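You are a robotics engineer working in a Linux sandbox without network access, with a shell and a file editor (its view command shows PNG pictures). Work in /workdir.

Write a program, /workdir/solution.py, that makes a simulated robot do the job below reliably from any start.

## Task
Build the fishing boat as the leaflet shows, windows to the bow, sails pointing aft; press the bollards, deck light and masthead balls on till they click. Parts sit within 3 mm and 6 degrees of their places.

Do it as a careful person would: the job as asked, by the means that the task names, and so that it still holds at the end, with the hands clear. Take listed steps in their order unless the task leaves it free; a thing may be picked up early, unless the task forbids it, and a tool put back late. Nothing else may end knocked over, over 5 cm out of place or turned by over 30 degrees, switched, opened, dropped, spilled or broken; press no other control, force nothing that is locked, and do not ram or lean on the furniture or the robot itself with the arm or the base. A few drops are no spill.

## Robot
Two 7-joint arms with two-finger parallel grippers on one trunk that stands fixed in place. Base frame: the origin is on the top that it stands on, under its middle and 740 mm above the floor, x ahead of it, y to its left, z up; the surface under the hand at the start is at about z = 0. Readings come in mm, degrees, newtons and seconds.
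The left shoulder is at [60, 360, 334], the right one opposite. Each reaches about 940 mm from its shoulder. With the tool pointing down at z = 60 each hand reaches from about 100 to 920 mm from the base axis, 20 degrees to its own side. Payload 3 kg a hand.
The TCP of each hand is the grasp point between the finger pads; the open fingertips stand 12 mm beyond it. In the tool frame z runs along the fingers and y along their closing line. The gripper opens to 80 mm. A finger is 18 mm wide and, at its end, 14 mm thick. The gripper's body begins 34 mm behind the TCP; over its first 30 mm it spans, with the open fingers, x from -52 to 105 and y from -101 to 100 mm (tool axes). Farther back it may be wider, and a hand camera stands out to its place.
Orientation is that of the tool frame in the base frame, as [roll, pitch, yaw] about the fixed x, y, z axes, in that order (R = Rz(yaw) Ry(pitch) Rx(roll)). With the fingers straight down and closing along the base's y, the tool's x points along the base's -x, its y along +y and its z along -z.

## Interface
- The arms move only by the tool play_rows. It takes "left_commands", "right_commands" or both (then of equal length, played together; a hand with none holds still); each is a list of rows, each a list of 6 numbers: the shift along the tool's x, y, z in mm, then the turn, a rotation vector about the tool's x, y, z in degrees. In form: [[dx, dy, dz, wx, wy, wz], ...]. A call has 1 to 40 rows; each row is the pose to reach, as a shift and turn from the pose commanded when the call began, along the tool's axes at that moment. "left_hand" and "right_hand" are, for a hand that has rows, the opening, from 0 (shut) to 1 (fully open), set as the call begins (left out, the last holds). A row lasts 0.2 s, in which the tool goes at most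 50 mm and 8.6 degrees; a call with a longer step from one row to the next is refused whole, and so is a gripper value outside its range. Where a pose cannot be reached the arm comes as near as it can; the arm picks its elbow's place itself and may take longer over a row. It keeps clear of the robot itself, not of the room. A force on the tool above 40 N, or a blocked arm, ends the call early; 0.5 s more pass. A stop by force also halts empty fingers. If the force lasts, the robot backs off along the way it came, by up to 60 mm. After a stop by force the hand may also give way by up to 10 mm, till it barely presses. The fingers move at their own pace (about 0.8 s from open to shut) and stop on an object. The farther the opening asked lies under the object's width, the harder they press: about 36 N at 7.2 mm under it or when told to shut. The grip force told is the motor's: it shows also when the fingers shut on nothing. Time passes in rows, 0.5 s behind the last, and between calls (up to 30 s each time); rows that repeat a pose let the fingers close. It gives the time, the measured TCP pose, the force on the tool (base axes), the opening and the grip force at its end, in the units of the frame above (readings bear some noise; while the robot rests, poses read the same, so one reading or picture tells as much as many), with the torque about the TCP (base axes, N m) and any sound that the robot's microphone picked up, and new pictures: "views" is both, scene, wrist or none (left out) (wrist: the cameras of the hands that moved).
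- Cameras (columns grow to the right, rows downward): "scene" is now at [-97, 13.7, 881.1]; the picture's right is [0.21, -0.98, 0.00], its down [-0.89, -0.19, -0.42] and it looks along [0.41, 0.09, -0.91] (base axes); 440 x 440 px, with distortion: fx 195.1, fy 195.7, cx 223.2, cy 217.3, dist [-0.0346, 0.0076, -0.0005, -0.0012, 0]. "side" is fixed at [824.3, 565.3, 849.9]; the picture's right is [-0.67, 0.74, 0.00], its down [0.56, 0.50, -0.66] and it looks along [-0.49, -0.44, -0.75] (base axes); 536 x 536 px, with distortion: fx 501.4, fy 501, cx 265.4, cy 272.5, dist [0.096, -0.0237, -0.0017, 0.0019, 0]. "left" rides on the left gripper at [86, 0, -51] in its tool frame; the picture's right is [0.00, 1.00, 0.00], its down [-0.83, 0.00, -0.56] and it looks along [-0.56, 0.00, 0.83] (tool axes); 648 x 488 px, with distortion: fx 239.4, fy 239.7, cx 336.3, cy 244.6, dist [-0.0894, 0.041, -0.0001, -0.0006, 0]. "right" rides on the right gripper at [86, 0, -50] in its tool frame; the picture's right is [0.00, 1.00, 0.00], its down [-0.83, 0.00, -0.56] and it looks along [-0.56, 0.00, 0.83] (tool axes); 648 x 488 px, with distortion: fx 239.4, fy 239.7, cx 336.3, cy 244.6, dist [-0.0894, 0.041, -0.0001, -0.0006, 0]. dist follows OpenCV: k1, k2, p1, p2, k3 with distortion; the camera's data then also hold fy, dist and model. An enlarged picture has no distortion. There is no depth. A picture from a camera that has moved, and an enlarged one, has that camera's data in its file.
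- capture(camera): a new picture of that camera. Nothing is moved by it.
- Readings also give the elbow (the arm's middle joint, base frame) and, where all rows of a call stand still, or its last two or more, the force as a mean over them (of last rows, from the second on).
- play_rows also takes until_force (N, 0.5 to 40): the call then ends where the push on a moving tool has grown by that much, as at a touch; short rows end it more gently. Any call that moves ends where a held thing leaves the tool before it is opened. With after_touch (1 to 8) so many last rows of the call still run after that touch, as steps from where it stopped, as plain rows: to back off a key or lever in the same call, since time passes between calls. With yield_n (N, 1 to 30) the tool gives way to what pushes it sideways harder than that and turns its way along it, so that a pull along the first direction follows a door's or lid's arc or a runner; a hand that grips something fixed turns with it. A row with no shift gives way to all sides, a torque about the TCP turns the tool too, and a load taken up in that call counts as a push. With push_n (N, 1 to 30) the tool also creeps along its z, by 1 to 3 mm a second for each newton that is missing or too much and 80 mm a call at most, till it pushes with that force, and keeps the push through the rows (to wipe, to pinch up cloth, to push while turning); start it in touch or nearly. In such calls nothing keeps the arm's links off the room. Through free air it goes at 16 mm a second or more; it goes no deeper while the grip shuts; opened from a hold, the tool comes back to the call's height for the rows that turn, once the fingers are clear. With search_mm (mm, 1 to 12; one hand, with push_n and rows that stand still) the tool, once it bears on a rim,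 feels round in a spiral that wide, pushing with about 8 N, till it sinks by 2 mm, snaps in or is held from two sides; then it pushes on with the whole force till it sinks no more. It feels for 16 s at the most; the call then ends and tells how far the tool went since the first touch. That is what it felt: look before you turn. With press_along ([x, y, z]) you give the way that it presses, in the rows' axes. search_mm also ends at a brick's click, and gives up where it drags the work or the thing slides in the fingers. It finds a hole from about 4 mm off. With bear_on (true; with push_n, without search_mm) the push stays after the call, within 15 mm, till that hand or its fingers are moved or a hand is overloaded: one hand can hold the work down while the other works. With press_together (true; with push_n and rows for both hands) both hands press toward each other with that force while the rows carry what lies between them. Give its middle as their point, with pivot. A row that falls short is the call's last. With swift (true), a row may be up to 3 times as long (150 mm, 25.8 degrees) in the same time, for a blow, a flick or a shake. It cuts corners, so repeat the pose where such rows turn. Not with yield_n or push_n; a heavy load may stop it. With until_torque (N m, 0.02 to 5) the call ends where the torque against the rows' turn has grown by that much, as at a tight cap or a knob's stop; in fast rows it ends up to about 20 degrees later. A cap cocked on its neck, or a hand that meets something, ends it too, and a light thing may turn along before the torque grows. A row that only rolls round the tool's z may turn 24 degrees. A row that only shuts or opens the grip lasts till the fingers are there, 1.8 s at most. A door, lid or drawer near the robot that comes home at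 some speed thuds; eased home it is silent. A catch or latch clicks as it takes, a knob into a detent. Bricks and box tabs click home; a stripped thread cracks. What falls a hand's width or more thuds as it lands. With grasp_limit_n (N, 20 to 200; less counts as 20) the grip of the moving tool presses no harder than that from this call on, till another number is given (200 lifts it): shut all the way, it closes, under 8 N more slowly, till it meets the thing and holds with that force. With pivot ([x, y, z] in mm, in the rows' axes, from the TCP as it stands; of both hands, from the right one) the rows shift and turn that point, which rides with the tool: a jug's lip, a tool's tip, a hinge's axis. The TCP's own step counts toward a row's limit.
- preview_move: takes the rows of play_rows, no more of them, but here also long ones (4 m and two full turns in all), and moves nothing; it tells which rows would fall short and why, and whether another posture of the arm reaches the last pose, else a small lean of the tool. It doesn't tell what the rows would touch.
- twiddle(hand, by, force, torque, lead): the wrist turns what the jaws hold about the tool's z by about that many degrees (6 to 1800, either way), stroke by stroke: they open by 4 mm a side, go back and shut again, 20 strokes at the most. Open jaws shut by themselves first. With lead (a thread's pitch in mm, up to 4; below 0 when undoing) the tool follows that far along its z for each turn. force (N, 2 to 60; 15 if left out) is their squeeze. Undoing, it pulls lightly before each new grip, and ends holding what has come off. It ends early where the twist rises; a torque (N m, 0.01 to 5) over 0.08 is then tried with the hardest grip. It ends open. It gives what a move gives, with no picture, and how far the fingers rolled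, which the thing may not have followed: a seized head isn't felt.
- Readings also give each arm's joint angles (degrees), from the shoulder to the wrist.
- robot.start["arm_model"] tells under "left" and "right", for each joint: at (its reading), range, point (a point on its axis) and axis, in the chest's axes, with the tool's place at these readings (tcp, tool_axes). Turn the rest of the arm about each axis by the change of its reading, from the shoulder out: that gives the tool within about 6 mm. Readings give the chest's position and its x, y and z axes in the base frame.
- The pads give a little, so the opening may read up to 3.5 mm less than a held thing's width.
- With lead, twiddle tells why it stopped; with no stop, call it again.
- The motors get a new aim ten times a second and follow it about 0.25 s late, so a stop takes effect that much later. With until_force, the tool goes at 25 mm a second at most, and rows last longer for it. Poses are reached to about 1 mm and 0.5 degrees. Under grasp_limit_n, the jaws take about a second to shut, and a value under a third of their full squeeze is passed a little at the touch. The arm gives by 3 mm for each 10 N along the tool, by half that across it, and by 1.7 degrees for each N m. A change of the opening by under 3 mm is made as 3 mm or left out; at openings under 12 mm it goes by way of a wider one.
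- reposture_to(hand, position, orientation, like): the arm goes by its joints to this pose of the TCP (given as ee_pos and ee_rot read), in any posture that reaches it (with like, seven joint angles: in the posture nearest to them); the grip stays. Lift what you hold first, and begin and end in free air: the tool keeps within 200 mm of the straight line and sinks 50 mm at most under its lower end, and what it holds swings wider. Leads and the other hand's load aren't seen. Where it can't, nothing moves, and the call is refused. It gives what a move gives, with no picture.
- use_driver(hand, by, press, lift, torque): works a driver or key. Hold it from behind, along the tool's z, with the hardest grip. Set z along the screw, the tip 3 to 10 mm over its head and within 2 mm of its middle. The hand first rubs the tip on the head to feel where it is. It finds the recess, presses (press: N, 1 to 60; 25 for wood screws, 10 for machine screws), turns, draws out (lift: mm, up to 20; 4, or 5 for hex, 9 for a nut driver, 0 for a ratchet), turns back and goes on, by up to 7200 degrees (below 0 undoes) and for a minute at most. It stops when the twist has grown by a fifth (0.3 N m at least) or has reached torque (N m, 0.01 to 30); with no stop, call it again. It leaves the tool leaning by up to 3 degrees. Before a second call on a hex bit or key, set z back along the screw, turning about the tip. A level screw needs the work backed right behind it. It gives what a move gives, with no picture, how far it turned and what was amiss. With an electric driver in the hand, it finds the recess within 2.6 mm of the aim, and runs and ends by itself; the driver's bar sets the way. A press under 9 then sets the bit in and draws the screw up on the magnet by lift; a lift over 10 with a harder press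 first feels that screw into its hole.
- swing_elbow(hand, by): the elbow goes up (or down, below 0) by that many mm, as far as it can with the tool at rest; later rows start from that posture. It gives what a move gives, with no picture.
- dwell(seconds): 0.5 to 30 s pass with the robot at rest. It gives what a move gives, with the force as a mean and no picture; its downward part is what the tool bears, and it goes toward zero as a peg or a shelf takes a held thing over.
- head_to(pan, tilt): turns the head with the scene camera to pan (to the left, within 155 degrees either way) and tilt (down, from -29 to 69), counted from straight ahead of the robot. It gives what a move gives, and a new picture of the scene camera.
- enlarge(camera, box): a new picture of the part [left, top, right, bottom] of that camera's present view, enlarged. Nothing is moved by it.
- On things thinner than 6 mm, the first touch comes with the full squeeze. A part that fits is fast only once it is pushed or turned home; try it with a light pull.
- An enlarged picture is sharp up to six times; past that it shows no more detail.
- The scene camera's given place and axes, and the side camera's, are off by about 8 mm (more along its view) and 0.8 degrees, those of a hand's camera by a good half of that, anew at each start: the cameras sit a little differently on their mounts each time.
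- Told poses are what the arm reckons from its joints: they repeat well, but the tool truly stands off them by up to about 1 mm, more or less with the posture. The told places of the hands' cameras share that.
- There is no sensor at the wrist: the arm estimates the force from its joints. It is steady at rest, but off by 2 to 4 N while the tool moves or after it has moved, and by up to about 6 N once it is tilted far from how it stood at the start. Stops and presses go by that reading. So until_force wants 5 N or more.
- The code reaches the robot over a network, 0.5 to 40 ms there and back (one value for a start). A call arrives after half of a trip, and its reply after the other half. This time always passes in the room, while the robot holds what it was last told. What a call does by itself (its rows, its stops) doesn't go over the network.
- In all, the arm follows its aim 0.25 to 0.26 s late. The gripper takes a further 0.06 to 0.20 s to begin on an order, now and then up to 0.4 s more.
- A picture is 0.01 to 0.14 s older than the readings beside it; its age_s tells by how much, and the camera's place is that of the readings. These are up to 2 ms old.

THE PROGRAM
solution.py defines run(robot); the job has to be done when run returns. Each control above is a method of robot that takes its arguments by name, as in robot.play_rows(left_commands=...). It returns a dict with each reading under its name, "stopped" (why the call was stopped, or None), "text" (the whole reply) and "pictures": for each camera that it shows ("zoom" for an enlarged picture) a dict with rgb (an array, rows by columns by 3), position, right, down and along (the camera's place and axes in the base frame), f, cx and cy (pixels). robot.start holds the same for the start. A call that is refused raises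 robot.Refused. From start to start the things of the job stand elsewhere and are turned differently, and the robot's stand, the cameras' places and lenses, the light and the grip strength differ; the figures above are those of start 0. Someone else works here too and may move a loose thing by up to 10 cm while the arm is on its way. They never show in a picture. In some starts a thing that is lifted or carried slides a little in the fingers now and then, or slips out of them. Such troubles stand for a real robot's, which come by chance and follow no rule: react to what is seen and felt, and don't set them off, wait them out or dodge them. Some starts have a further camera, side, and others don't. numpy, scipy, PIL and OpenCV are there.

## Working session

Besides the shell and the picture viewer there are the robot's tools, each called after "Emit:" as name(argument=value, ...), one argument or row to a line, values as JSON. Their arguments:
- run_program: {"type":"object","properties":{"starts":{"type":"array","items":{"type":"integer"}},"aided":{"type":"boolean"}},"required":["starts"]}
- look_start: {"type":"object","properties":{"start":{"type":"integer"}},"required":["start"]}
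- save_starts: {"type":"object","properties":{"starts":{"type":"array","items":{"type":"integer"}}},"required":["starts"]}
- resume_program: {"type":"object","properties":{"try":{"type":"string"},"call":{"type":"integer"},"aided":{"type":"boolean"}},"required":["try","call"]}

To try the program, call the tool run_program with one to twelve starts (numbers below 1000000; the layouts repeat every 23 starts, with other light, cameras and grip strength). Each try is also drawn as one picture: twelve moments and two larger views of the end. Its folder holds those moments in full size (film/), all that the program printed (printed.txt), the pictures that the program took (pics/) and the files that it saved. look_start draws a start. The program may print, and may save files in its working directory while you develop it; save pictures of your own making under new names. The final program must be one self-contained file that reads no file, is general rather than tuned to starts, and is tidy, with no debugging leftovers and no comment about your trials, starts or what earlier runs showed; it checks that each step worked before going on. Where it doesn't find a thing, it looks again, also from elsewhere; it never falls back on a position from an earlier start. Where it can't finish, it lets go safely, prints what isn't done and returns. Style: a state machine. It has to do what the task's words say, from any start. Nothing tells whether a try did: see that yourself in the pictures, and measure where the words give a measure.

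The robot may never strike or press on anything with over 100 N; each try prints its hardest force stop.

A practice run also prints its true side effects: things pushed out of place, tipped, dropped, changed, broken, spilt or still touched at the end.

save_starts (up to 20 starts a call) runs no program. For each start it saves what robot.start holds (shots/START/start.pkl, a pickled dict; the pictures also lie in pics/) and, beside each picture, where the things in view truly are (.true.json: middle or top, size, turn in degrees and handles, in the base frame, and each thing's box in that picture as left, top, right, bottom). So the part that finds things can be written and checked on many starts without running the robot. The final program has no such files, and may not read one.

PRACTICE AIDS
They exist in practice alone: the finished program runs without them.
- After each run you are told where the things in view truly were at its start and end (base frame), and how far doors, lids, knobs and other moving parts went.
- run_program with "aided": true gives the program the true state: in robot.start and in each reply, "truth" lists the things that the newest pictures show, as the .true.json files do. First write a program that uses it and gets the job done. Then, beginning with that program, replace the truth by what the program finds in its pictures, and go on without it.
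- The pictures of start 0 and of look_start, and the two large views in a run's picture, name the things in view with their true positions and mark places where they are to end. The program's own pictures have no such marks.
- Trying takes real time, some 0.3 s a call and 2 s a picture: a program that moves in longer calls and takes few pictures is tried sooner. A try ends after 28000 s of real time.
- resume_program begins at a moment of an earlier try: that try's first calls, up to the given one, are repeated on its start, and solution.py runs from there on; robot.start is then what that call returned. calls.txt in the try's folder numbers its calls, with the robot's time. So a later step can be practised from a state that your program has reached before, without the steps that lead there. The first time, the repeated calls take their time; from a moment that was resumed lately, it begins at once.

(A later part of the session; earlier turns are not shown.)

View /workdir/v/a.png

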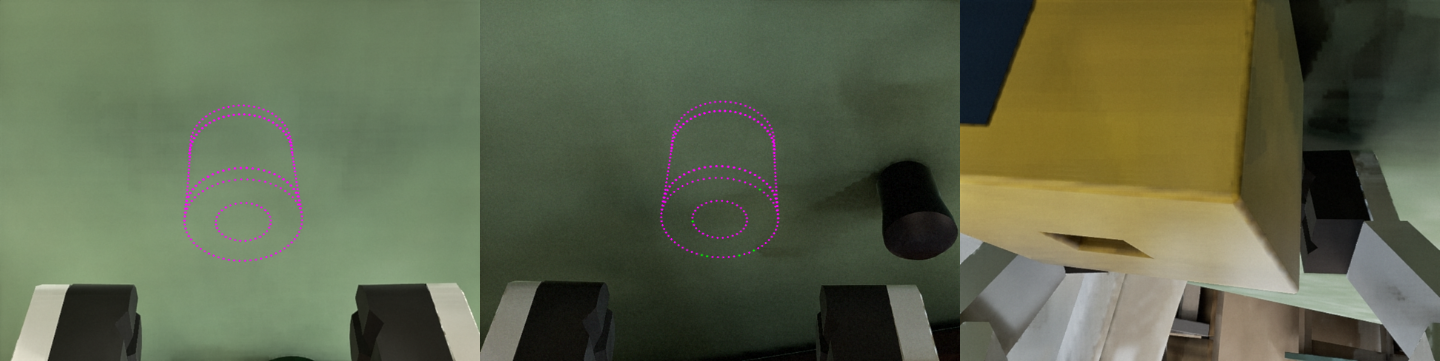

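```bash
cd /workdir && cat src/g_plan.py
```

```text
# ---------------------------------------------------------------- choosing hand, grip and postures

APPROACH = 75.0         # a hand comes straight down on a part from this high, and goes up again
HOVER = 25.0            # a held part waits this high over its peg
HAND_ROOM = 8.0         # what a hand likes to have round it among things
LEEWAY = 2.5            # how much of its margin it gives up where there is no other way
PICK_PLAY, RELEASE_PLAY = 12.0, 7.0     # how much wider than the part the fingers open
PAD_MIDDLE = frame([0, 0, 4])
TILTS = (0, 15, -15, 28, -28, 40, -40, 50, -50, 62, -62, 75, 90)
# A way to take a part: the tool's pose in the base frame, in the part's axes, and there once the fingers have shut.
PICK = np.dtype([("cost", float), ("tool", float, (4, 4)), ("stance", float, (4, 4)), ("grip", float, (4, 4)),
                 ("width", float), ("opening", float), ("sound", bool)])


@dataclass
class Reach:
    """A tool pose that an arm can take, with the posture from which it comes straight down to it."""

    arm: Arm
    cost: float
    index: int
    pose: np.ndarray
    posture: np.ndarray


@dataclass
class Targets:
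    """Poses in which a part may be let go, with their costs and the heights of the ways down to them."""

    poses: np.ndarray
    costs: np.ndarray
    heights: np.ndarray
    aside: bool = False     # they are on the table, not on the boat

    def raised(self, by):
        return Targets(raised(self.poses, by), self.costs, self.heights, self.aside)


@dataclass
class Transfer:
    """How to take a part from where it is to a target."""

    part: Thing
    targets: Targets
    cost: float
    hold: np.void           # a PICK
    pick: Reach
    place: Reach
    idle: np.ndarray        # the other arm's posture meanwhile


def likenesses(kind):
    """The turns that leave a part looking the same."""
    return np.array([frame(yaw=yaw) for yaw in np.arange(0, 360, kind.period or 15)])


def aligned(kind, pose, like):
    """The pose, turned about its own z as near to `like` as leaves the part looking the same."""
    turn = inverse(pose) @ like
    yaw = math.degrees(math.atan2(turn[1, 0] - turn[0, 1], turn[0, 0] + turn[1, 1]))
    return pose @ frame(yaw=kind.period * round(yaw / kind.period) if kind.period else yaw)


def raised(poses, heights):
    out = poses.copy()
    out[:, 2, 3] += heights
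    return out


def slant(poses):
    """How far from straight down the fingers point."""
    return np.degrees(np.arccos(np.clip(-poses[..., 2, 2], -1, 1)))


def awkwardness(arm, q):
    tight = np.maximum(25 - np.minimum(q - arm.low, arm.high - q), 0)
    return (np.sum(tight ** 2, -1) / 200 + np.maximum(60 - q[..., 3], 0) / 6
            + np.abs(q[..., 2]) / 45 + np.abs(q[..., 4]) / 70 + 3 * (np.abs(q[..., 4]) > 90))


def pad_overlaps(grips, length, heights):
    """Along how many mm of a side's height the pads bear; the grips are in that side's axes."""
    reach, overlaps = max(length / 2 - 2, 0), []
    for inwards in (-3, 0, 3) if length else (0,):
        along = np.clip(grips[:, 0, 3:] + inwards, -reach, reach)
        points = np.stack(np.broadcast_arrays(along, 0, np.arange(*heights, 0.5)), -1) - grips[:, None, :3, 3]
        x, _, z = np.moveaxis(points @ grips[:, :3, :3], -1, 0)
        overlaps.append(0.5 * np.sum((np.abs(x) < 8) & (z > -4.5) & (z < 10.5), 1))
    return np.max(overlaps, 0)


def level_sides(part):
    """The sides across which the fingers can close level: (the part's like pose, side, the tool's yaw)."""
    found = {}
    for turn, side, flip in itertools.product(likenesses(part.kind), part.kind.sides, (0, 180)):
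        x, y, z = (part.pose @ turn @ side[0])[:3, 1]
        yaw = math.degrees(math.atan2(-x, y)) + flip
        if abs(z) < 0.1:
            found.setdefault(round(yaw / 5) % 72, (part.pose @ turn, side, yaw))
    return list(found.values())


def picks(kind, like, side, yaw, options):
    """The picks by one side of a part, raised where the hand would meet what the part rests on.

    options: rows of (tilt, height, offset, roll, skew, shift). With the last three, the fingers push the part into
    line as they shut.
    """
    axes, width, length, heights = side
    tilt, height, offset, roll, skew, shift = options.T
    none = np.zeros(len(options))
    aims = nudges(np.c_[carry(like @ axes, np.c_[offset, none, height]), none, none, none + yaw])
    leaning = frame(rotation=FINGERS_DOWN) @ nudges(np.outer(tilt, np.eye(6)[4])) @ inverse(PAD_MIDDLE)
    askew = nudges(np.outer(skew, np.eye(6)[5])) @ nudges(np.c_[none, shift, none, roll, none, none])
    opening = width + PICK_PLAY + 2 * np.abs(shift) + np.hypot(roll, skew) * (0.15 + width / 200)
    found = np.zeros(len(options), PICK)
    found["width"], found["opening"] = width, np.minimum(opening, 80)
    bottoms = hand_centres(aims @ askew @ leaning, found["opening"])[..., 2] - HAND["radius"] - HAND["room"]
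    aims = raised(aims, np.maximum(carry(like, kind.shape.corners)[:, 2].min() + 0.6 - bottoms.min(1), 0))
    found["tool"] = aims @ askew @ leaning
    found["stance"], found["grip"] = inverse(like) @ found["tool"], inverse(like) @ aims @ leaning
    higher_pad = raised(aims, (width / 2 + np.abs(shift)) * np.abs(np.radians(roll))) @ leaning
    overlap = pad_overlaps(inverse(like @ axes) @ higher_pad, length, heights)
    flaw = np.maximum(4.5 - overlap, 0) + np.maximum(opening - 84, 0)
    found["sound"] = flaw == 0
    found["cost"] = (np.abs(tilt) / 7 + np.abs(height - np.clip(kind.holds[0], *heights)) / 7 + 0.3 * (axes[1, 1] < 0.5)
                     + np.abs(offset) / (3 + length / 6) + np.maximum(9 - overlap, 0) / 1.5 + 10 * flaw
                     + np.hypot(roll, skew) / 6 + np.abs(shift) / 6)
    return found


def crowding(room, enough=HAND_ROOM):
    """What a lack of room costs."""
    return 0.4 * (enough - room) + 4 * np.maximum(-room, 0)


class Planner:
    """Finds reaches and transfers that keep clear of the world."""

    def __init__(self, world):
        self.world = world

    def rests(self, arm):
        """Postures with the hand drawn up out of the way, the best first."""
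        q = np.array([(turn, lean, 0, 105, 0, 75 - lean, -45) for turn in (0, -40, 25, -80, 50)
                      for lean in (-45, -25, -5)], float)
        bulk = arm.bulk[arm.bulk["link"] > 1]
        return q[self.world.room(arm.centres(q, bulk), bulk) > TRAVEL_ROOM - 1]

    def idles(self, arm):
        """A few such postures for the other arm."""
        return self.rests(self.world.other(arm))[::3]

    def parking(self, arm, idle):
        """What it costs to bring the other arm into the posture `idle`."""
        return np.abs(idle - self.world.postures[self.world.other(arm)]).max() / 100

    def hand_room(self, poses, heights, openings, skip=(), enough=HAND_ROOM):
        """The least room that a hand has as it comes down to each tool pose; it may end right over something."""
        heights, openings = (np.broadcast_to(value, len(poses)) for value in (heights, openings))
        room = np.full(len(poses), enough)
        for share in np.linspace(0, 1, 1 + math.ceil(heights.max(initial=0) / 15)):
            alive = np.flatnonzero(room > -LEEWAY)
            centres = hand_centres(raised(poses[alive], share * heights[alive]), openings[alive])
            found = self.world.room(centres, HAND, skip, enough)
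            room[alive] = np.where((found < 0) | (share > 0) | (heights[alive] == 0), np.minimum(room[alive], found), enough)
        return room

    def hand_costs(self, poses, heights, openings, skip=(), enough=HAND_ROOM):
        """For each tool pose, what the hand's lack of room costs; infinite if it can't come down to it."""
        room = self.hand_room(poses, heights, openings, skip, enough)
        return np.where(room >= 0, crowding(room, enough), np.inf)

    def reach(self, arm, poses, costs, heights, skip=(), idle=None, near=None, limit=np.inf):
        """The cheapest of the tool poses to which the arm can come straight down from those heights."""
        heights = np.broadcast_to(heights, len(poses))
        usable = np.flatnonzero(costs < limit)
        index, q = arm.postures(poses[usable])
        index = usable[index]
        near = self.world.postures[arm] if near is None else near
        cost = costs[index] + awkwardness(arm, q) + np.abs(q - near).max(1) / 120
        order = np.flatnonzero((cost < limit) & (arm.slack(q) > 5))
        order = order[np.argsort(cost[order])]
        order = np.r_[order[:24], order[24::1 + len(order) // 600]]
        for some in np.split(order, range(24, len(order), 150)) if len(order) else ():
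            at, room = q[some], self.world.arm_room(arm, q[some], arm.bulk, skip, idle)
            for share in np.linspace(0, 1, 1 + math.ceil(heights.max() / 30))[1:]:
                some, at, room = some[room > -LEEWAY], at[room > -LEEWAY], room[room > -LEEWAY]
                if len(some):
                    ahead = arm.follow(at, raised(poses[index[some]], share * heights[index[some]]))
                    smooth = (np.abs(ahead - at).max(1) < 16) & (arm.slack(ahead) > 4)
                    at = np.where(smooth[:, None], ahead, at)
                    room = np.minimum(room, np.where(smooth, self.world.arm_room(arm, at, arm.bulk, skip, idle), -99))
            total = np.where((room > -LEEWAY) & self.world.untried(arm, at, 20),
                             cost[some] + 0.4 * crowding(room, TRAVEL_ROOM), np.inf)
            if np.isfinite(total).any():
                best = total.argmin()
                return Reach(arm, total[best], index[some[best]], poses[index[some[best]]], at[best])
        return None

    def viewpoint(self, arm, point, distance, slants=(10, 25, 40), skip=(), side=None, idle=None):
        """A reach from which the hand's camera has the point in free view; `side` is the way to look from."""
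        sight = CAMERA_MOUNT[:3, 3] + distance * CAMERA_MOUNT[:3, :3] @ unit([0, -0.1, 1])
        options = grid(np.array(slants, float), np.arange(0.0, 360, 20))
        poses = np.array([tool_pose(point, yaw, 28 - angle) @ frame(-sight) for angle, yaw in options])
        eyes = (poses @ CAMERA_MOUNT)[:, :3, 3]
        costs = np.abs(options[:, 0] - slants[0]) / 15 + 2.5 * self.hand_costs(poses, 0, 80, enough=TRAVEL_ROOM)
        if side is not None:
            costs += 4 * (1 - unit((eyes - point)[:, :2]) @ unit(side))
        screens = self.world.screens(skip)
        costs += [10 * screened(eye, np.array([point], float), screens, 6)[0] for eye in eyes]
        return self.reach(arm, poses, costs, 0, idle=idle)

    def prod(self, arm, part, idle):
        """A reach that puts the shut fingertips on top of a part."""
        top = carry(part.pose, part.shape.high * UP) + 3 * UP
        options = grid([0.0, 10.0, -10.0], np.arange(0.0, 360, 15))
        poses = np.array([tool_pose(top, yaw, tilt) @ frame([0, 0, -FINGERTIP]) for tilt, yaw in options])
        costs = np.abs(options[:, 0]) / 4 + self.hand_costs(poses, APPROACH, 0, [part])
        return self.reach(arm, poses, costs, APPROACH, [part], idle)

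    def seats(self, step):
        """The targets on the boat for a step."""
        turns_ = likenesses(step.kind)
        early = np.repeat(np.array(step.early, float), len(turns_))
        poses = np.tile(self.world.hull.pose @ frame(step.seat) @ turns_, (len(step.early), 1, 1))
        return Targets(raised(poses, early), early / 12, np.maximum(step.slide + HOVER - early, 50))

    def free_spots(self, part, bare):
        """The targets on the table, out of the bare points, that leave the most room to take the part again."""
        world = self.world
        bare = bare[world.on_table(bare, 90) & (bare[:, 0] > 120)]
        away = np.linalg.norm(bare[:, :2] - part.pose[:2, 3], axis=1)
        low = world.clearance(bare + 10 * UP, part.shape.radius + 50, [part]) - part.shape.radius
        worth = low + 0.5 * world.clearance(bare + 100 * UP, 150, [part]) - away / 30
        for arm in world.arms:
            worth -= np.maximum(np.abs(np.linalg.norm((bare - arm.shoulder)[:, :2], axis=1) - 500) - 200, 0) / 8
        worth[(low < 12) | (away < 30)] = -np.inf
        rests = [rest @ turn for rest, _ in part.kind.rests if lean_of(rest) < 135
                 for turn in (np.eye(4), frame(yaw=180))[:1 + (lean_of(rest) > 45 and part.kind.period < 360)]]
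        poses, costs, most = [], [], worth.max(initial=-np.inf)
        while np.isfinite(worth).any() and len(costs) < 5 * 12 * len(rests):
            spot = bare[worth.argmax()]
            for rest, yaw in itertools.product(rests, range(0, 360, 30)):
                poses.append(frame(spot, yaw) @ rest)
                costs.append((most - worth.max()) / 5 + lean_of(rest) / 8)
            worth[np.linalg.norm(bare - spot, axis=1) < 110] = -np.inf
        return Targets(np.reshape(poses, (-1, 4, 4)), np.array(costs), np.full(len(costs), APPROACH), aside=True)

    def placing(self, arm, part, hold, targets, idle=None, near=None, limit=np.inf):
        """The best reach that puts the held part on one of the targets."""
        poses = targets.poses @ hold["grip"]
        costs = np.where((slant(poses) > 95) | (np.abs(poses[:, 2, 1]) > 0.3), np.inf, targets.costs)
        some = costs < limit
        costs[some] += self.hand_costs(poses[some], targets.heights[some], hold["width"] + RELEASE_PLAY, [part])
        return self.reach(arm, poses, costs, targets.heights, [part], idle, near, limit)

    def lift(self, part):
        """How far a part has to be lifted to come free."""
        fitted = [step for step, own in self.world.parts.items() if own is part and part.parent is self.world.hull]
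        return max([APPROACH, *(step.slide + HOVER for step in fitted)])

    def square_picks(self, part):
        """The picks that hold a part squarely, in groups of one grip."""
        found = np.concatenate([
            picks(part.kind, like, side, yaw, grid(TILTS, part.kind.holds, span(0.3 * side[2], 8), [0], [0], [0]))
            for like, side, yaw in level_sides(part)] or [np.zeros(0, PICK)])
        found = found[found["sound"]]
        found["cost"] += self.hand_costs(found["tool"], self.lift(part), found["opening"])
        found = found[np.isfinite(found["cost"])]
        grips = np.unique(found["grip"].round(1) + 0.0, axis=0, return_inverse=True)[1].ravel()
        return [found[grips == k] for k in np.unique(grips)]

    def rough_picks(self, part):
        """Picks that are good enough to set a part aside, in groups; they are bred from random ones."""
        random, found = np.random.default_rng(0), [np.zeros(0, PICK)]
        sides = level_sides(part)
        for like, side, yaw in sides:
            length, (low, high) = side[2:]
            bounds = np.array([(-36, low - 5, -length / 2 - 9, -16, -35, -28), (66, high + 8, length / 2 + 9, 16, 35, 28)])
            parents = max(12, 200 // len(sides))
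            options = random.uniform(*bounds, (30 * parents, 6))
            options[:, 3:] *= random.random((len(options), 3)) < 0.5
            for scatter in 0.08 * 0.8 ** np.arange(7):
                tried = picks(part.kind, like, side, yaw, options)
                room = self.hand_room(tried["tool"], APPROACH, tried["opening"])
                tried["cost"] += crowding(room)
                found.append(tried[tried["sound"] & (room > -LEEWAY)])
                options = np.repeat(options[np.argsort(tried["cost"])[:parents]], 10, 0)
                change = random.normal(0, scatter, options.shape) * (random.random(options.shape) < 0.5)
                options = np.clip(options + change * np.ptp(bounds, axis=0), *bounds)
        found = np.concatenate(found)
        found = found[np.argsort(found["cost"])]
        found = found[np.sort(np.unique(np.round(7 * found["tool"][:, :3, :3]) + 0.0, axis=0, return_index=True)[1])]
        return [found[k:k + 30] for k in range(0, len(found), 30)]

    def transfer(self, part, targets, groups=None):
        """The cheapest way to bring the part to one of the targets, or None."""
        best = None
        groups = sorted(self.square_picks(part) if groups is None else groups, key=lambda group: group["cost"].min())
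        rests = {arm: self.idles(arm) for arm in self.world.arms}
        for choice, group, arm in itertools.product(range(4), groups, self.world.arms):
            if choice >= len(rests[arm]) or (choice and best and best.cost < 16):
                continue
            idle = rests[arm][choice]
            base = 2 * choice + self.parking(arm, idle)
            spare = (best.cost if best else np.inf) - base
            if spare < group["cost"].min() + 2:
                continue
            pick = self.reach(arm, group["tool"], group["cost"], self.lift(part), [part], idle, limit=spare - 1)
            if pick:
                hold = group[pick.index].copy()
                place = self.placing(arm, part, hold, targets, idle, pick.posture, spare - pick.cost)
                if place and pick.cost + place.cost < spare:
                    best = Transfer(part, targets, base + pick.cost + place.cost, hold, pick, place, idle)
        return best

    def ahead(self, todo, step):
        """The world as it will be when that step's turn has come."""
        hull = self.world.hull
        return self.world.supposing({self.world.parts[earlier]: (hull.pose @ frame(earlier.seat), hull)
                                     for earlier in todo[:todo.index(step)]})

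    def staging(self, todo, step, bare):
        """A transfer that sets a step's part down where it can be taken to its seat when its turn comes."""
        part = self.world.parts[step]
        groups, targets = self.rough_picks(part), self.free_spots(part, bare)
        for _ in range(8):
            transfer = self.transfer(part, targets, groups)
            if transfer is None:
                return None
            rest = targets.poses[transfer.place.index]
            with self.ahead(todo, step), self.world.supposing({part: (rest, None)}):
                if self.transfer(part, self.seats(step)):
                    return transfer
            near = np.linalg.norm(targets.poses[:, :3, 3] - rest[:3, 3], axis=1) < 60
            alike = np.abs(targets.poses[:, :3, :3] - rest[:3, :3])[..., 2 * (not part.kind.period)].max(1) < 0.7
            targets.costs[near] += np.where(alike[near], np.inf, 2)
        return None

    def boxed_in(self, todo, step, bare):
        """Whether a step's part will be out of the hands' reach, or much harder to take, when its turn comes."""
        part = self.world.parts[step]

        def cost_aside():
            transfer = self.transfer(part, self.free_spots(part, bare), self.rough_picks(part))
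            return transfer.cost if transfer else np.inf

        with self.ahead(todo, step):
            if self.transfer(part, self.seats(step)):
                return False
            later = cost_aside()
        return later == np.inf or cost_aside() < later - 3
```

```bash
cd /workdir && cat src/f_world.py
```

```text
# ---------------------------------------------------------------- what stands in the arms' way

TRAVEL_ROOM = 20.0                                      # kept free round a travelling arm
LEVERS = np.array([11, 11, 8, 9, 4, 4, 1.8])            # about how many mm a degree of each joint moves the hand


@dataclass(eq=False)
class Thing:
    """Something in the scene. `local` is its pose on its parent, or None while its place is unknown."""

    kind: Kind
    local: np.ndarray = None
    parent: "Thing" = None
    evidence: float = 0.0       # how many edge points bore out its pose

    @property
    def shape(self):
        return self.kind.shape

    @property
    def pose(self):
        if self.parent is None or self.local is None:
            return self.local
        return None if self.parent.pose is None else self.parent.pose @ self.local

    def put(self, pose, parent=None):
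        self.local, self.parent = pose if parent is None else inverse(parent.pose) @ pose, parent


def fixture(solids, pose=np.eye(4)):
    return Thing(Kind(Shape(plain=solids, grain=5)), pose)


def separation(a, a_radii, b, b_radii):
    """The least gaps (n) between two sets of spheres whose centres are (n, i, 3) and (n or 1, j, 3)."""
    squares = np.sum(a ** 2, -1)[:, :, None] + np.sum(b ** 2, -1)[:, None] - 2 * a @ b.transpose(0, 2, 1)
    return (np.sqrt(np.maximum(squares, 0)) - a_radii[:, None] - b_radii).min((1, 2))


class World:
    """The robot, the room and the things on the table, as far as they are known."""

    def __init__(self, start):
        self.arms = [Arm(name, start) for name in ("right", "left")]
        self.postures, self.openings = {}, {}
        self.trails = {arm: [] for arm in self.arms}     # postures that each arm has lately passed through
        self.refused = {arm: [] for arm in self.arms}    # postures that have proved to be of no use
        head = np.asarray(start["pictures"]["scene"]["position"], float)
        post = np.linspace(circle(22, 100, count=12), circle(40, head[2], head[0], head[1], count=12), 4)
        base = [lathe([(74, 0), (70, 70), (58, 140)]), block(165, 194, 0, 20, -72), block(150, 150, 0, 85, -55)]
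        self.fixtures = [*(fixture(base, frame(arm.shoulder * [1, 1, 0])) for arm in self.arms),
                         fixture([lathe([(53, 0), (53, 36), (36, 86)]), block(168, 58, 85, 103, -11), post[:3]])]
        self.columns = [(0, 0, 8, 600), *((*arm.shoulder[:2], 70, 240) for arm in self.arms)]    # x, y, radius, top
        self.head = fixture([post[2:], block(160, 160, head[2] - 80, head[2] + 80, head[0], head[1])])
        self.hull, self.rack, self.leaflet = Thing(HULL), Thing(RACK), Thing(LEAFLET)
        self.parts = {step: Thing(step.kind, frame(step.racked), self.rack) if step.racked else Thing(step.kind)
                      for step in STEPS}
        self.clutter = []
        self.table = np.array([[-100.0, -600.0], [750.0, 600.0]])    # its near right and far left corners
        self.unknown = 230.0                                         # things not yet seen may stand this high

    def things(self, skip=()):
        every = [self.head, *self.fixtures, *self.clutter, self.hull, self.rack, self.leaflet, *self.parts.values()]
        return [thing for thing in every if thing not in skip and thing.pose is not None]

    def riders(self, thing):
        """The thing and all that it carries."""
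        return [thing, *(rider for part in self.parts.values() if part.parent is thing for rider in self.riders(part))]

    def seat(self, step):
        """Where a step's part is to sit: on the hull, or on the part that carries it."""
        if step.on is None:
            return self.hull.pose @ frame(step.seat)
        return self.parts[step.on].pose @ frame(np.subtract(step.seat, step.on.seat))

    def other(self, arm):
        return self.arms[1 - self.arms.index(arm)]

    def on_table(self, points, inset=0.0):
        return np.all((points[..., :2] > self.table[0] + inset) & (points[..., :2] < self.table[1] - inset), -1)

    def screens(self, skip=()):
        """The things as (shape, pose)."""
        return [(thing.shape, thing.pose) for thing in self.things([self.head, *skip])]

    @contextlib.contextmanager
    def supposing(self, places):
        """For a while, has the parts stand elsewhere: places is {part: (pose, parent)}."""
        before = {part: (part.local, part.parent) for part in places}
        for part, place in places.items():
            part.put(*place)
        try:
            yield
        finally:
            for part in places:
                part.local, part.parent = before[part]

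    def beads(self, arm, with_hand=True):
        """An arm as it stands, as a screen."""
        spheres = arm.spheres[(arm.spheres["jaw"] == 0) & (with_hand | (arm.spheres["link"] < TOOL - 1))]
        return Beads(arm.centres(self.postures[arm], spheres)[0], spheres["radius"]), np.eye(4)

    def clearance(self, points, reach, skip=()):
        """The distance from each point to the nearest thing, up to the reach."""
        found = np.array(np.broadcast_to(reach, len(points)), float)
        around = (points - found[:, None]).T.copy(), (points + found[:, None]).T.copy()
        lowest, highest = around[0].min(1, initial=np.inf), around[1].max(1, initial=-np.inf)
        for thing in self.things(skip):
            pose = thing.pose
            middle, half = carry(pose, thing.shape.middle), np.abs(pose[:3, :3]) @ (thing.shape.high - thing.shape.middle)
            if np.all((lowest < middle + half) & (highest > middle - half)):
                near = np.all((around[0] < (middle + half)[:, None]) & (around[1] > (middle - half)[:, None]), 0)
                found[near] = np.minimum(found[near], thing.shape.distance(carry(inverse(pose), points[near])))
        return found

    def room(self, centres, spheres, skip=(), enough=TRAVEL_ROOM):
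        """The least gap that each set of spheres has to spare, up to `enough`; below 0 it is too near to something."""
        need = spheres["radius"] + spheres["room"]
        x, y, z = np.moveaxis(centres, -1, 0)
        reach = np.tile(need + enough, len(centres))
        free = self.clearance(centres.reshape(-1, 3), reach, skip).reshape(z.shape)
        room = np.min([free, z - self.unknown, self.table[1, 0] - x, self.table[1, 1] - y], 0) - need
        for column_x, column_y, radius, top in self.columns:
            aside = np.maximum(np.sqrt((x - column_x) ** 2 + (y - column_y) ** 2) - radius, 0)
            apart = np.sqrt(aside ** 2 + np.maximum(z - top, 0) ** 2)
            room = np.minimum(room, apart - spheres["radius"] - spheres["berth"])
        return room.min(1, initial=enough)

    def arm_room(self, arm, q, spheres, skip=(), idle=None):
        """The room that the spheres have in each posture, the other arm as it stands or in the posture `idle`."""
        link, radii, shy = spheres["link"], spheres["radius"], spheres["radius"] + spheres["berth"]
        centres = arm.centres(q, spheres)
        other = self.other(arm)
        beside = other.centres(self.postures[other] if idle is None else idle, other.bulk)
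        big = (radii > 6) | (spheres["room"] == 0)
        room = np.minimum(self.room(centres[:, link > 1], spheres[link > 1], skip),
                          separation(centres[:, big], shy[big], beside, other.bulk["radius"] + 6))
        upper, fore, hand = link < 3, link == 4, big & (link == TOOL)
        wrist = big & (link > 3) & ((link > 4) | (spheres["at"][:, 2] > -100))
        folds = np.min([(self.table[1, 1] - centres[:, link < 2, 1] - (radii + spheres["room"])[link < 2]).min(1),
                        separation(centres[:, wrist], shy[wrist], centres[:, upper], radii[upper] + 4),
                        separation(centres[:, hand], radii[hand], centres[:, fore], radii[fore] - 4)], 0)
        return np.where(folds < 0, np.minimum(folds, room), room)

    def forget_refusals(self):
        self.refused = {arm: [] for arm in self.arms}

    def untried(self, arm, q, apart):
        """Which postures lie that many degrees from all that have proved to be of no use."""
        return np.all(np.abs(q[:, None] - np.reshape(self.refused[arm], (-1, 7))).max(2) > apart, 1)


class Router:
    """Finds an arm's way to a posture, straight in the joints from stop to stop.

    It grows a tree of postures from either end till the two meet, and makes do with less room as it goes on.
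    """

    STRIDE = 22.0       # mm between the postures that are checked

    def __init__(self, world, arm, goal, spheres, skip=()):
        self.world, self.arm, self.spheres, self.skip = world, arm, spheres, skip
        self.ends = np.array([world.postures[arm], goal])
        self.tools = np.array([arm.tool(q) for q in self.ends])
        self.end_room = world.arm_room(arm, self.ends, spheres, skip)
        self.trees = [[[q]] for q in self.ends]     # for each end, the ways that lead away from it
        self.patience = 1.0                         # falls to 0, where the arm barely gets through
        self.random = np.random.default_rng(0)

    def passable(self, q):
        """Which postures have the room that the arm should have gained since it left either end."""
        away = np.linalg.norm(self.arm.links(q)[1][:, TOOL, None] - self.tools[:, :3, 3], axis=2)
        slope, most = 0.01 + 0.14 * self.patience, 3 + (TRAVEL_ROOM - 4.5) * self.patience
        needed = np.minimum((self.end_room - 1.5 + slope * away).min(1), most)
        return ((self.world.arm_room(self.arm, q, self.spheres, self.skip) >= needed) & (self.arm.slack(q) > 0)
                & (self.world.untried(self.arm, q, 8) | (away[:, 0] < 20)))

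    def clear(self, a, b):
        line = np.linspace(a, b, 3 + int(np.abs(a - b) @ LEVERS / self.STRIDE))
        return self.passable(line[2::5]).all() and self.passable(line).all()

    def lifted(self, end):
        """Postures with the hand straight above where it is at that end."""
        found = [self.ends[end]]
        for height in np.arange(30, 250, 30):
            found.append(self.arm.follow(found[-1], shifted(self.tools[end], height * UP)[None])[0])
        return [q for q in found[2::2] if self.arm.slack(q) > 2]

    def grow(self, end, aims, strides=12):
        """Extends a tree from its nearest postures towards the aims, each as far as the way is free."""
        tree = self.trees[end]
        tips = np.array([way[-1] for way in tree])
        nearest = (np.abs(aims[:, None] - tips) @ LEVERS).argmin(1)
        lengths = np.maximum(np.abs(aims - tips[nearest]) @ LEVERS / self.STRIDE, 1)
        ways, reached = np.arange(len(aims)), tips[nearest]
        for stride in range(1, strides + 1):
            ways = ways[lengths[ways] > stride - 1]
            if len(ways):
                q = aims[ways] + (tips[nearest] - aims)[ways] * np.maximum(1 - stride / lengths[ways, None], 0)
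                free = self.passable(q)
                ways = ways[free]
                reached[ways] = q[free]
        tree += [[*tree[k], q] for k, q in zip(nearest, reached) if np.any(q != tips[k])]

    def aims(self, end, count):
        """Random postures: near a tree, near the other tree, and with the hand high in front."""
        own, other = (np.array([tree[k][-1] for k in self.random.integers(len(tree), size=count)])
                      for tree in (self.trees[end], self.trees[1 - end]))
        aims = np.where(self.random.random(own.shape) < self.random.random((count, 1)), other, own)
        aims[::3, :4] = 0, -10, 0, 90
        aims += self.random.normal(0, 30, aims.shape) * (self.random.random(aims.shape) < 0.5)
        return np.clip(aims, self.arm.low + 4, self.arm.high - 4)

    def shortened(self, stops):
        route, at = [], 0
        while at < len(stops) - 1:
            at = next((k for k in range(len(stops) - 1, at + 1, -1) if self.clear(stops[at], stops[k])), at + 1)
            route.append(stops[at])
        return route

    def find(self):
        """The stops after the present posture, or None."""
        failed = set()
        for attempt in range(45):
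            self.patience = min(max(1.3 - attempt / 12, 0), 1)
            for end in (0, 1) if attempt else ():
                trail = self.world.trails[self.arm] * (1 - end)
                first = np.reshape(self.lifted(end) + trail, (-1, 7))
                self.grow(end, *((first, 40) if attempt == 1 else (self.aims(end, 30),)))
            a, b = (np.array([way[-1] for way in tree]) for tree in self.trees)
            apart = np.abs(a[:, None] - b) @ LEVERS
            for i, j in failed:
                apart[i, j] = np.inf
            for _ in range(min(apart.size - len(failed), 10)):
                i, j = np.unravel_index(apart.argmin(), apart.shape)
                if self.clear(a[i], b[j]):
                    return self.shortened(self.trees[0][i] + self.trees[1][j][::-1])
                failed.add((i, j))
                apart[i, j] = np.inf
                apart[i] *= 1.3
                apart[:, j] *= 1.3
        return None
```

```bash
cd /workdir && cat src/e_arm.py | head -110; bash dev/seg.sh 22_3 100 120 '==|BLOCK|REFUS|transfer' | cut -c1-250 | head -30
```

```text
# ---------------------------------------------------------------- the arms' kinematics

UPPER_ARM = np.array([82.5, 0.0, 316.0])
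FOREARM = np.array([-82.5, 0.0, 384.0])
WRIST_TO_TOOL = np.array([-88.0, 0.0, 207.0])
FINGERS_DOWN = np.diag([-1.0, 1.0, -1.0])
CAMERA_MOUNT = frame([86, 0, -51], rotation=spin([0, -34, 0]) @ spin([0, 0, 90]))
TOOL = 6
FINGERTIP = 12.0

# A sphere that rides on a link. It has to keep `room` from things, and the robot keeps it a `berth` from itself.
# `jaw` tells which way the gripper's opening moves it.
SPHERE = np.dtype([("link", int), ("at", float, 3), ("radius", float), ("room", float), ("berth", float),
                   ("jaw", float)])
# The right arm as rods of spheres: link, the rod's two ends in that link's axes, radius, room, berth.
ARM_RODS = [
    (0, (0, 0, -190), (0, 0, -120), 60, 0, 34), (0, (0, -10, -80), (0, -78, 0), 58, 0, 34),
    (1, (0, 78, 0), (0, 10, 80), 58, 0, 34), (1, (0, 0, 120), (0, 0, 190), 58, 8, 34),
    (2, (0, 0, 215), (35, 20, 270), 58, 10, 36), (2, (82, 20, 316), (82, 62, 316), 56, 10, 36),
    (3, (0, -20, 0), (0, -62, 0), 56, 10, 36), (3, (-40, -25, 45), (-82, 0, 100), 58, 10, 36),
    (4, (0, 0, -250), (0, 10, -210), 58, 10, 36), (4, (0, 50, -185), (0, 55, -175), 45, 10, 36),
    (4, (0, 76, -150), (0, 94, -45), 34, 10, 36), (4, (0, 45, 0), (0, 82, 0), 50, 10, 36),
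    (5, (0, 0, 0), (-45, 0, 0), 50, 8, 36), (5, (-88, 0, -42), (-88, 0, 25), 47, 8, 36),
    (6, (0, 0, -145), (0, 0, -130), 46, 6, 34),
    *((6, (12 * x, 45 * y, -127), (9 * x, 66 * y, -123), 24, 4, 34) for x in (1, -1) for y in (1, -1)),
    (6, (0, -80, -98), (0, 80, -98), 23, 3, 35), (6, (0, -81, -76), (0, 81, -76), 23, 3, 35),
    (6, (0, -82, -55), (0, 82, -55), 21, 2, 35), (6, (-10, -93, -42), (-10, 93, -42), 8, 2, 35),
    (6, (10, -93, -42), (10, 93, -42), 8, 2, 35), (6, (-42, -10, -50), (-42, 10, -50), 12, 2, 33),
    (6, (-40, 0, -60), (-40, 0, -72), 18, 2, 33), (6, (35, 0, -97), (72, 0, -70), 10, 4, 26),
    (6, (87, -4, -55), (87, 4, -55), 21, 4, 26),
]
# One finger's spheres: x, y from the pad's face, z, radius.
FINGER_SPHERES = ([(x, y, z, 3) for x in (-6, 0, 6) for y in (3, 11) for z in (-3, 3, 9)]
                  + [(x, y, z, 6.5) for x in (-4, 4) for y, z in ((12, -9), (16, -16), (19, -23), (19, -30))])
SPHERES = np.array(
    [(link, centre, radius, room, berth, 0) for link, a, b, radius, room, berth in ARM_RODS
     for centre in np.linspace(a, b, 1 + math.ceil(math.dist(a, b) / (0.9 * radius)))]
    + [(TOOL, (x, jaw * y, z), radius, 1, 31, jaw) for jaw in (1, -1) for x, y, z, radius in FINGER_SPHERES], SPHERE)
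HAND = SPHERES[SPHERES["link"] == TOOL]


def hand_centres(poses, openings):
    """Where the hand's spheres are (n, spheres, 3) at the tool poses."""
    at = np.tile(HAND["at"], (len(poses), 1, 1))
    at[..., 1] += np.multiply.outer(openings, HAND["jaw"]) / 2
    return at @ poses[:, :3, :3].transpose(0, 2, 1) + poses[:, None, :3, 3]


def finger_shape():
    """One finger as its camera sees it, the pad's face at y = 0."""
    side = [(8.8, -5.1), (8.8, 8.7), (7.9, 10.8), (5.8, 11.7)]
    outline = side + [(-x, z) for x, z in side[::-1]]
    stem = np.array([rectangle(18, 7.3, -5.1, 0, 11.9), rectangle(21, 13.7, -22.4, 0, 18.9),
                     rectangle(21, 13.7, -35, 0, 18.9)])
    return Shape([plate(outline, 0, 9.5)], plain=[plate(outline, 9.5, 14.3), stem], step=0.5)


FINGER = finger_shape()
PALM = Shape(plain=[block(40, 202, -120, -34)])


def finger_poses(opening):
    return [frame(yaw=yaw) @ frame([0, opening / 2, 0]) for yaw in (0, 180)]


def turns(axis, degrees):
    """Rotation matrices about the y (1) or z (2) axis for an array of angles."""
    angle = np.radians(degrees)
    out = np.zeros(angle.shape + (3, 3))
    a, b = (axis + 1) % 3, (axis + 2) % 3
    out[..., axis, axis] = 1
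    out[..., a, a] = out[..., b, b] = np.cos(angle)
    out[..., b, a], out[..., a, b] = np.sin(angle), -np.sin(angle)
    return out


def tool_pose(xyz, yaw, tilt=0.0):
    """The tool with its fingers down, turned about the vertical; a positive tilt lifts its camera."""
    return frame(xyz, yaw) @ frame(rotation=FINGERS_DOWN @ spin([0, tilt, 0]))


class Arm:
    """Forward and inverse kinematics of one arm; joint angles in degrees, one posture to a row."""

    def __init__(self, name, start):
        model = start["arm_model"][name]
        self.name = name
        self.side = np.sign(model["axis"][0][2])
        self.shoulder = np.round(np.add(start["chest position"], model["point"][0]))
        self.low, self.high = np.array(model["range"], float).T
        self.spheres = SPHERES.copy()
        self.spheres["at"][SPHERES["link"] < TOOL, 1] *= self.side
        self.bulk = self.spheres[SPHERES["radius"] > 15]

    def opened(self, opening):
        """All its spheres, with the fingers that far apart."""
        spheres = self.spheres.copy()
        spheres["at"][:, 1] += spheres["jaw"] * opening / 2
        return spheres

    def centres(self, q, spheres):
        """Where the spheres are (n, spheres, 3) in the postures q."""
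        axes, origins = self.links(q)
        out = np.empty((len(axes), len(spheres), 3))
        for k in range(7):
            own = spheres["link"] == k
            out[:, own] = spheres["at"][own] @ axes[:, k].transpose(0, 2, 1) + origins[:, k, None]
        return out

    def links(self, q):
[102] == let_go port bollard t=129
[104] == check port bollard t=132
[104] == plan starboard bollard t=132
[104] transfer: NONE
[104] transfer: right cost 15.7 (pick 12.3 place 3.4) w15/27 grip [-1.9 0 15.4] tilt 28 slant 28/28 q [ 48. 44. 27. 103. 13. 19. 113.] -> [ 67. 28. -2. 113. 43. 45. 63.] z 77 
[104] == approach starboard bollard t=132
[109] == take starboard bollard t=143
[115] == carry starboard bollard t=151
[115] BLOCKED no place to park the left arm
[115] == recover starboard bollard t=151
[115] == search starboard bollard t=151
[115] == plan starboard bollard t=151
[115] == carry starboard bollard t=151
[115] BLOCKED no place to park the left arm
[115] == recover starboard bollard t=151
[115] == search starboard bollard t=151
[115] == plan starboard bollard t=151
[115] == carry starboard bollard t=151
[115] BLOCKED no place to park the left arm
[115] == recover starboard bollard t=151
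[115] == search starboard bollard t=151
[115] == plan starboard bollard t=151
[115] == carry starboard bollard t=151
[115] BLOCKED no place to park the left arm
[115] == recover starboard bollard t=151
[115] == search starboard bollard t=151
[115] == plan starboard bollard t=151
[115] == carry starboard bollard t=151
[115] BLOCKED no place to park the left arm
[115] == recover starboard bollard t=151
```

```bash
cd /workdir && grep -n "REFUSED\|BLOCKED\|find:\|ASIDE\|== plan" runs/022_start9/log.txt | cut -c1-230 | sed -n 1,75p
```

```text
2:[0]   find: right 1 legs p1.0 to [  0. -45.   0. 105.   0. 120. -45.] tcp [ 274. -360.  672.] 0.0s
3:[2]   find: left 1 legs p1.0 to [  0. -45.   0. 105.   0. 120. -45.] tcp [274. 360. 672.] 0.0s
8:[5]   find: right 1 legs p1.0 to [ 47.   1.  18. 133.   4.  53.  23.] tcp [251.  81. 225.] 0.1s
9:[9]   find: right 1 legs p1.0 to [ 46.   1.  22. 134.  -6.  53. -29.] tcp [256.  79. 225.] 0.0s
10:[12]   find: right 1 legs p1.0 to [  58.   -4.    8.  143.   -1.   33. -173.] tcp [257.  89. 225.] 0.0s
47:[25]   find: right 1 legs p1.0 to [  0. -45.   0. 105.   0. 120. -45.] tcp [ 274. -360.  672.] 0.0s
48:[27]   find: left 1 legs p1.0 to [ 51. -25.  -1. 160.   5.  52.  27.] tcp [267.  99. 225.] 0.0s
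49:[31]   find: left 1 legs p1.0 to [ 55. -25.  -2. 161.  -9.  50. -41.] tcp [273. 102. 225.] 0.0s
50:[34]   find: left 1 legs p1.0 to [  53.  -31.   -3.  169.   -0.   34. -189.] tcp [275.  92. 225.] 0.0s
66:[41]   find: left 1 legs p1.0 to [  0. -45.   0. 105.   0. 120. -45.] tcp [274. 360. 672.] 0.0s
67:[43]   find: right 1 legs p1.0 to [ -1.   8.  -3. 119.   2.  56.  15.] tcp [ 618. -397.  261.] 0.0s
83:[49]   find: right 1 legs p1.0 to [  8. -34.   1. 158.   3.  73.   7.] tcp [ 334. -310.  269.] 0.0s
102:[55]   find: right 1 legs p1.0 to [ 70.  40.   4.  69.  -5.  73. -45.] tcp [283. 343. 261.] 0.0s
110:[59] == plan winch drum t=56
150:[59]   transfer: ASIDE mast collar right cost 29.6 (pick 25.4 place 4.2) w19/80 grip [-9.6 -0.  17.9][4, -24, -2, 5, 0, 9] tilt 28 slant 28/28 q [ 34.  75.  63.  77. -41.  53. -66.] -> [  50.   42.    2.   91.   -5.   75. -185
153:[59]   find: right 2 legs p1.0 to [ 34.  75.  63.  77. -41.  53. -66.] tcp [191. 377.  93.] 0.1s
154:   [62] REFUSED reposture_to it found no way there; nothing moved
155:[62]   find: right 3 legs p0.0 to [ 34.  75.  63.  77. -41.  53. -66.] tcp [191. 377.  93.] 2.8s
156:   [65] REFUSED reposture_to it found no way there; nothing moved
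157:[65]   find: right 1 legs p1.0 to [ 34.  75.  63.  77. -41.  53. -66.] tcp [191. 377.  93.] 0.0s
158:   [66] REFUSED reposture_to it found no way there; nothing moved
159:[66]   find: right 1 legs p1.0 to [ 34.  75.  63.  77. -41.  53. -66.] tcp [191. 377.  93.] 0.0s
160:   [67] REFUSED reposture_to it found no way there; nothing moved
161:[67] BLOCKED no free way for the right arm
164:[67] == plan winch drum t=90
167:[67]   find: right 2 legs p1.0 to [  0. -45.   0. 105.   0. 120. -45.] tcp [ 274. -360.  672.] 0.4s
168:[70]   find: left 2 legs p1.0 to [ 50.  29.  28. 125.   3.  25. -77.] tcp [ 146. -209.   92.] 0.2s
178:[76]   find: left 2 legs p1.0 to [ 27.  15.  51. 117. -18.  54. -93.] tcp [ 216. -200.  261.] 0.1s
187:[80] == plan winch drum t=106
190:[80]   find: left NONE 5.6s
191:[80] BLOCKED no free way for the left arm
194:[80] == plan winch drum t=106
197:[80]   find: left NONE 5.4s
198:[80] BLOCKED no free way for the left arm
201:[80] == plan winch drum t=106
203:[80]   transfer: ASIDE winch drum left cost 18.6 (pick 15.5 place 3.0) w22/37 grip [ 1.2  0.  18.2][0, 1, 0, 5, 0, -3] tilt 23 slant 24/23 q [ 26.  49.  61. 125. -97.  39.  97.] -> [ 58.  24.  13. 140. -33.  -5.  12.] z 18 idl
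206:[80]   find: left 3 legs p1.0 to [ 26.  49.  61. 125. -97.  39.  97.] tcp [  70. -221.   93.] 0.4s
212:[88] BLOCKED the fingers didn't get round the part
217:[89]   find: left 4 legs p0.5 to [59. 45.  8. 61. 11. 82. 63.] tcp [ 334. -320.  269.] 1.3s
228:[97] == plan winch drum t=146
230:[97]   transfer: ASIDE winch drum left cost 17.2 (pick 15.0 place 2.3) w22/39 grip [ 1.  0. 19.][0, 2, 0, 8, 0, 0] tilt 21 slant 23/21 q [ 49.  32.  34. 126. -78.  15.  88.] -> [ 54.  24.  17. 139. -36.  -2.  14.] z 19 idle 0 
233:[97]   find: left 3 legs p1.0 to [ 49.  32.  34. 126. -78.  15.  88.] tcp [  70. -220.   94.] 0.5s
242:[108] BLOCKED the part is not where it was
246:[109] == plan winch drum t=165
248:[109]   transfer: ASIDE winch drum left cost 17.4 (pick 14.6 place 2.8) w22/41 grip [ 1.5  0.  18.9][0, 3, 0, 7, 0, -2] tilt 23 slant 24/23 q [ 44.  34.  39. 126. -85.  20.  95.] -> [ 57.  23.  14. 140. -33.  -5.  12.] z 19 id
251:[109]   find: left 1 legs p1.0 to [ 44.  34.  39. 126. -85.  20.  95.] tcp [  70. -219.   94.] 0.0s
257:[114] BLOCKED the fingers didn't get round the part
264:[115]   find: left 2 legs p0.8 to [  0. -45.   0. 105.   0. 120. -45.] tcp [274. 360. 672.] 0.9s
```

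```bash
cd /workdir && bash dev/seg.sh 22_9 59 115 | grep -v "transfer: \(left\|right\|NONE\)" | cut -c1-200 | sed -n 1,200p | grep -v "== \(search\|recover\)" | head -90; sed -n 111,127p runs/022_start9/log.txt
```

```text
[59] identify: [265.5 396.2 12. ] r8
[59] == plan winch drum t=56
[59] transfer: ASIDE mast collar right cost 29.6 (pick 25.4 place 4.2) w19/80 grip [-9.6 0 17.9][4, -24, -2, 5, 0, 9] tilt 28 slant 28/28 q [ 34. 75. 63. 77. -41. 53. -66.] ->
[59] == approach winch drum t=56
[62] REFUSED reposture_to it found no way there; nothing moved
[65] REFUSED reposture_to it found no way there; nothing moved
[66] REFUSED reposture_to it found no way there; nothing moved
[67] REFUSED reposture_to it found no way there; nothing moved
[67] BLOCKED no free way for the right arm
[67] == plan winch drum t=90
[67] == approach winch drum t=90
[74] l rows1 [0. 0 0. 0 0. 0.] left_hand=0.42 -> [145.4, -208.9, 91.7] F [0.3, 1.0, 0.6] w 34.3 0
[76] identify: [ 78. -219.3 12. ] r17 STRANGER
[76] next_target: [ 150. -200. 0.] missing ['winch drum']
[80] identify: [ 72.8 -220.1 12. ] r15
[80] == plan winch drum t=106
[80] == approach winch drum t=106
[80] BLOCKED no free way for the left arm
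[80] == plan winch drum t=106
[80] == approach winch drum t=106
[80] BLOCKED no free way for the left arm
[80] == plan winch drum t=106
[80] transfer: ASIDE winch drum left cost 18.6 (pick 15.5 place 3.0) w22/37 grip [ 1.2 0 18.2][0, 1, 0, 5, 0, -3] tilt 23 slant 24/23 q [ 26. 49. 61. 125. -97. 39. 97.] -> [ 5
[80] == approach winch drum t=106
[85] l rows1 [0. 0 0. 0 0. 0.] left_hand=0.46 -> [69.6, -221.4, 93.1] F [2.4, 1.5, 0.5] w 37.4 0
[87] find_again: (68.74 -222.15 0.00 | yaw 0 lean 0)
[87] == take winch drum t=134
[88] l rows4 [16.5 3.8 36.5 0.2 0 -0.2] uf=10 -> [69.1, -220.7, 70.3] F [2.4, 0.3, 0.5] w 37.4 0.1 left hand out of reach, approached as far as the arm can: row 3 (row 3: the 
[88] BLOCKED the fingers didn't get round the part
[89] l rows2 [ -9. -2.3 -21.2 0 0. 0 ] -> [69.9, -220.4, 93.7] F [1.3, 1.9, 0.4] w 37.4 0.1
[89] next_target: [ 330. -320. 0.] missing ['deckhouse']
[96] identify: [ 325.8 -317.6 12. ] r50
[97] identify: [ 645. -330.5 12. ] r18 STRANGER
[97] == plan winch drum t=146
[97] transfer: ASIDE winch drum left cost 17.2 (pick 15.0 place 2.3) w22/39 grip [ 1. 0 19.][0, 2, 0, 8, 0, 0] tilt 21 slant 23/21 q [ 49. 32. 34. 126. -78. 15. 88.] -> [ 54. 
[97] == approach winch drum t=146
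[102] l rows1 [0. 0 0. 0 0. 0.] left_hand=0.48 -> [69.6, -220.6, 94.2] F [2.7, 1.6, 1.0] w 37.4 0
[104] find_again: (68.75 -222.11 -0.00 | yaw 0 lean 0)
[104] == take winch drum t=159
[105] l rows4 [14.7 5.3 37. 0.1 0.1 -0.3] uf=10 -> [70, -220.4, 53.6] F [0.2, 0.2, 0.5] w 37.4 0.2
[106] triangulate: 2 (68.71 -222.06 0.05 | yaw 120 lean 0) share 0.93 in tool [18.74, 5.04, 49.95]
[107] l rows7 [12.7 4.4 31.9 0 0 0.1] uf=10 -> [70, -220, 19.3] F [2.4, 1.2, 1.0] w 37.4 0.2
[108] triangulate: 3 (68.70 -222.04 0.07 | yaw 120 lean 0) share 0.00 in tool [5.95, 0.6, 18.47]
[108] BLOCKED the part is not where it was
[109] l rows7 [-27.1 -9.6 -69. 0 0. 0 ] -> [70.3, -219.7, 93.9] F [2.8, 1.4, 0.6] w 37.4 0
[109] == plan winch drum t=165
[109] transfer: ASIDE winch drum left cost 17.4 (pick 14.6 place 2.8) w22/41 grip [ 1.5 0 18.9][0, 3, 0, 7, 0, -2] tilt 23 slant 24/23 q [ 44. 34. 39. 126. -85. 20. 95.] -> [ 
[109] == approach winch drum t=165
[111] l rows1 [0. 0 0. 0 0. 0.] left_hand=0.51 -> [70.9, -218.8, 94.1] F [1.6, 1.5, 1.3] w 40.5 0
[113] find_again: (68.78 -221.92 -0.00 | yaw 0 lean 0)
[113] == take winch drum t=171
[114] l rows4 [15.7 4. 37. 0.3 0.1 -0.4] uf=10 -> [69.9, -219.6, 63.5] F [0.7, 0.9, 1.1] w 40.5 0.1 left hand out of reach, approached as far as the arm can: row 4 (row 4: the
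[114] BLOCKED the fingers didn't get round the part
[115] l rows3 [-11.8 -3.7 -28.2 0 0. 0 ] -> [70, -219.2, 93.6] F [1.0, 0.5, -0.3] w 40.5 0
[115] == give_up winch drum t=174
[115] == finish winch drum t=174
      winch drum (144.91 -209.39 -0.00 | yaw -0.0 lean 0.0)
      port bollard (477.34 21.41 0.00 | yaw -0.0 lean 0.0)
      starboard bollard (73.69 113.81 -0.00 | yaw 0.0 lean 0.0)
      orange fish load (563.34 -292.53 -0.00 | yaw 23.3 lean 0.0)
      teal fish load (465.81 -163.86 -0.00 | yaw 118.2 lean 0.0)
      deckhouse (323.50 -319.10 0.00 | yaw 133.4 lean 0.0)
      smokestack (375.67 -157.27 0.00 | yaw 0.0 lean 0.0)
      wheelhouse (42.34 -187.97 -0.00 | yaw -138.5 lean 0.0)
      cabin roof (280.53 -149.45 0.00 | yaw 17.7 lean 0.0)
      deck light (474.75 152.20 8.00 | yaw 162.1 lean 90.0)
      red side lamp (514.68 157.46 -0.00 | yaw -0.0 lean 0.0)
      green side lamp (265.06 397.42 -0.00 | yaw 0.0 lean 0.0)
      fore mast (414.61 345.40 12.00 | yaw -87.4 lean 0.0)
      aft mast (407.72 495.24 12.00 | yaw -87.4 lean 0.0)
      mast collar (171.34 356.98 -0.00 | yaw -0.0 lean 0.0)
      orange sail (344.69 342.18 12.00 | yaw -87.4 lean 0.0)
      white sail (339.40 457.06 12.00 | yaw -87.4 lean 0.0)
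```

```bash
cd /workdir && ls runs/022_start9 runs/022_start9/film; python3 dev/pic.py 22_9 2 0.8 72 77 86 106 2>&1 | tail -3
```

```text
runs/022_start9:
calls.pkl
calls.txt
events.pkl
film
film.png
log.txt
pics
printed.txt
snaps.jsonl
solution.py

runs/022_start9/film:
00_0s.png
01_12s.png
02_24s.png
03_36s.png
04_46s.png
05_81s.png
06_94s.png
07_106s.png
08_134s.png
09_153s.png
10_170s.png
11_183s.png
    pm=picmap(A[0]); mont([pm[int(k)] for k in A[3:]],'/workdir/v/a.png',int(A[1]),float(A[2]))
                           ~~^^^^^^^^
KeyError: 72
```

```bash
cd /workdir && python3 mont.py v/a.png 3 1.0 runs/022_start9/film/05_81s.png runs/022_start9/film/08_134s.png runs/022_start9/film/10_170s.png; grep -n "\[88\]\|\[114\]" runs/022_start9/log.txt | grep rows | cut -c100-500
```

```text
0.3, 0.5] w 37.4 0.1 left hand out of reach, approached as far as the arm can: row 3 (row 3: the arm would meet the robot's body; short by 8.0 mm and 0.0 degrees)
 0.9, 1.1] w 40.5 0.1 left hand out of reach, approached as far as the arm can: row 4 (row 4: the arm would meet the robot's body; short by 10.0 mm and 0.0 degrees)
```

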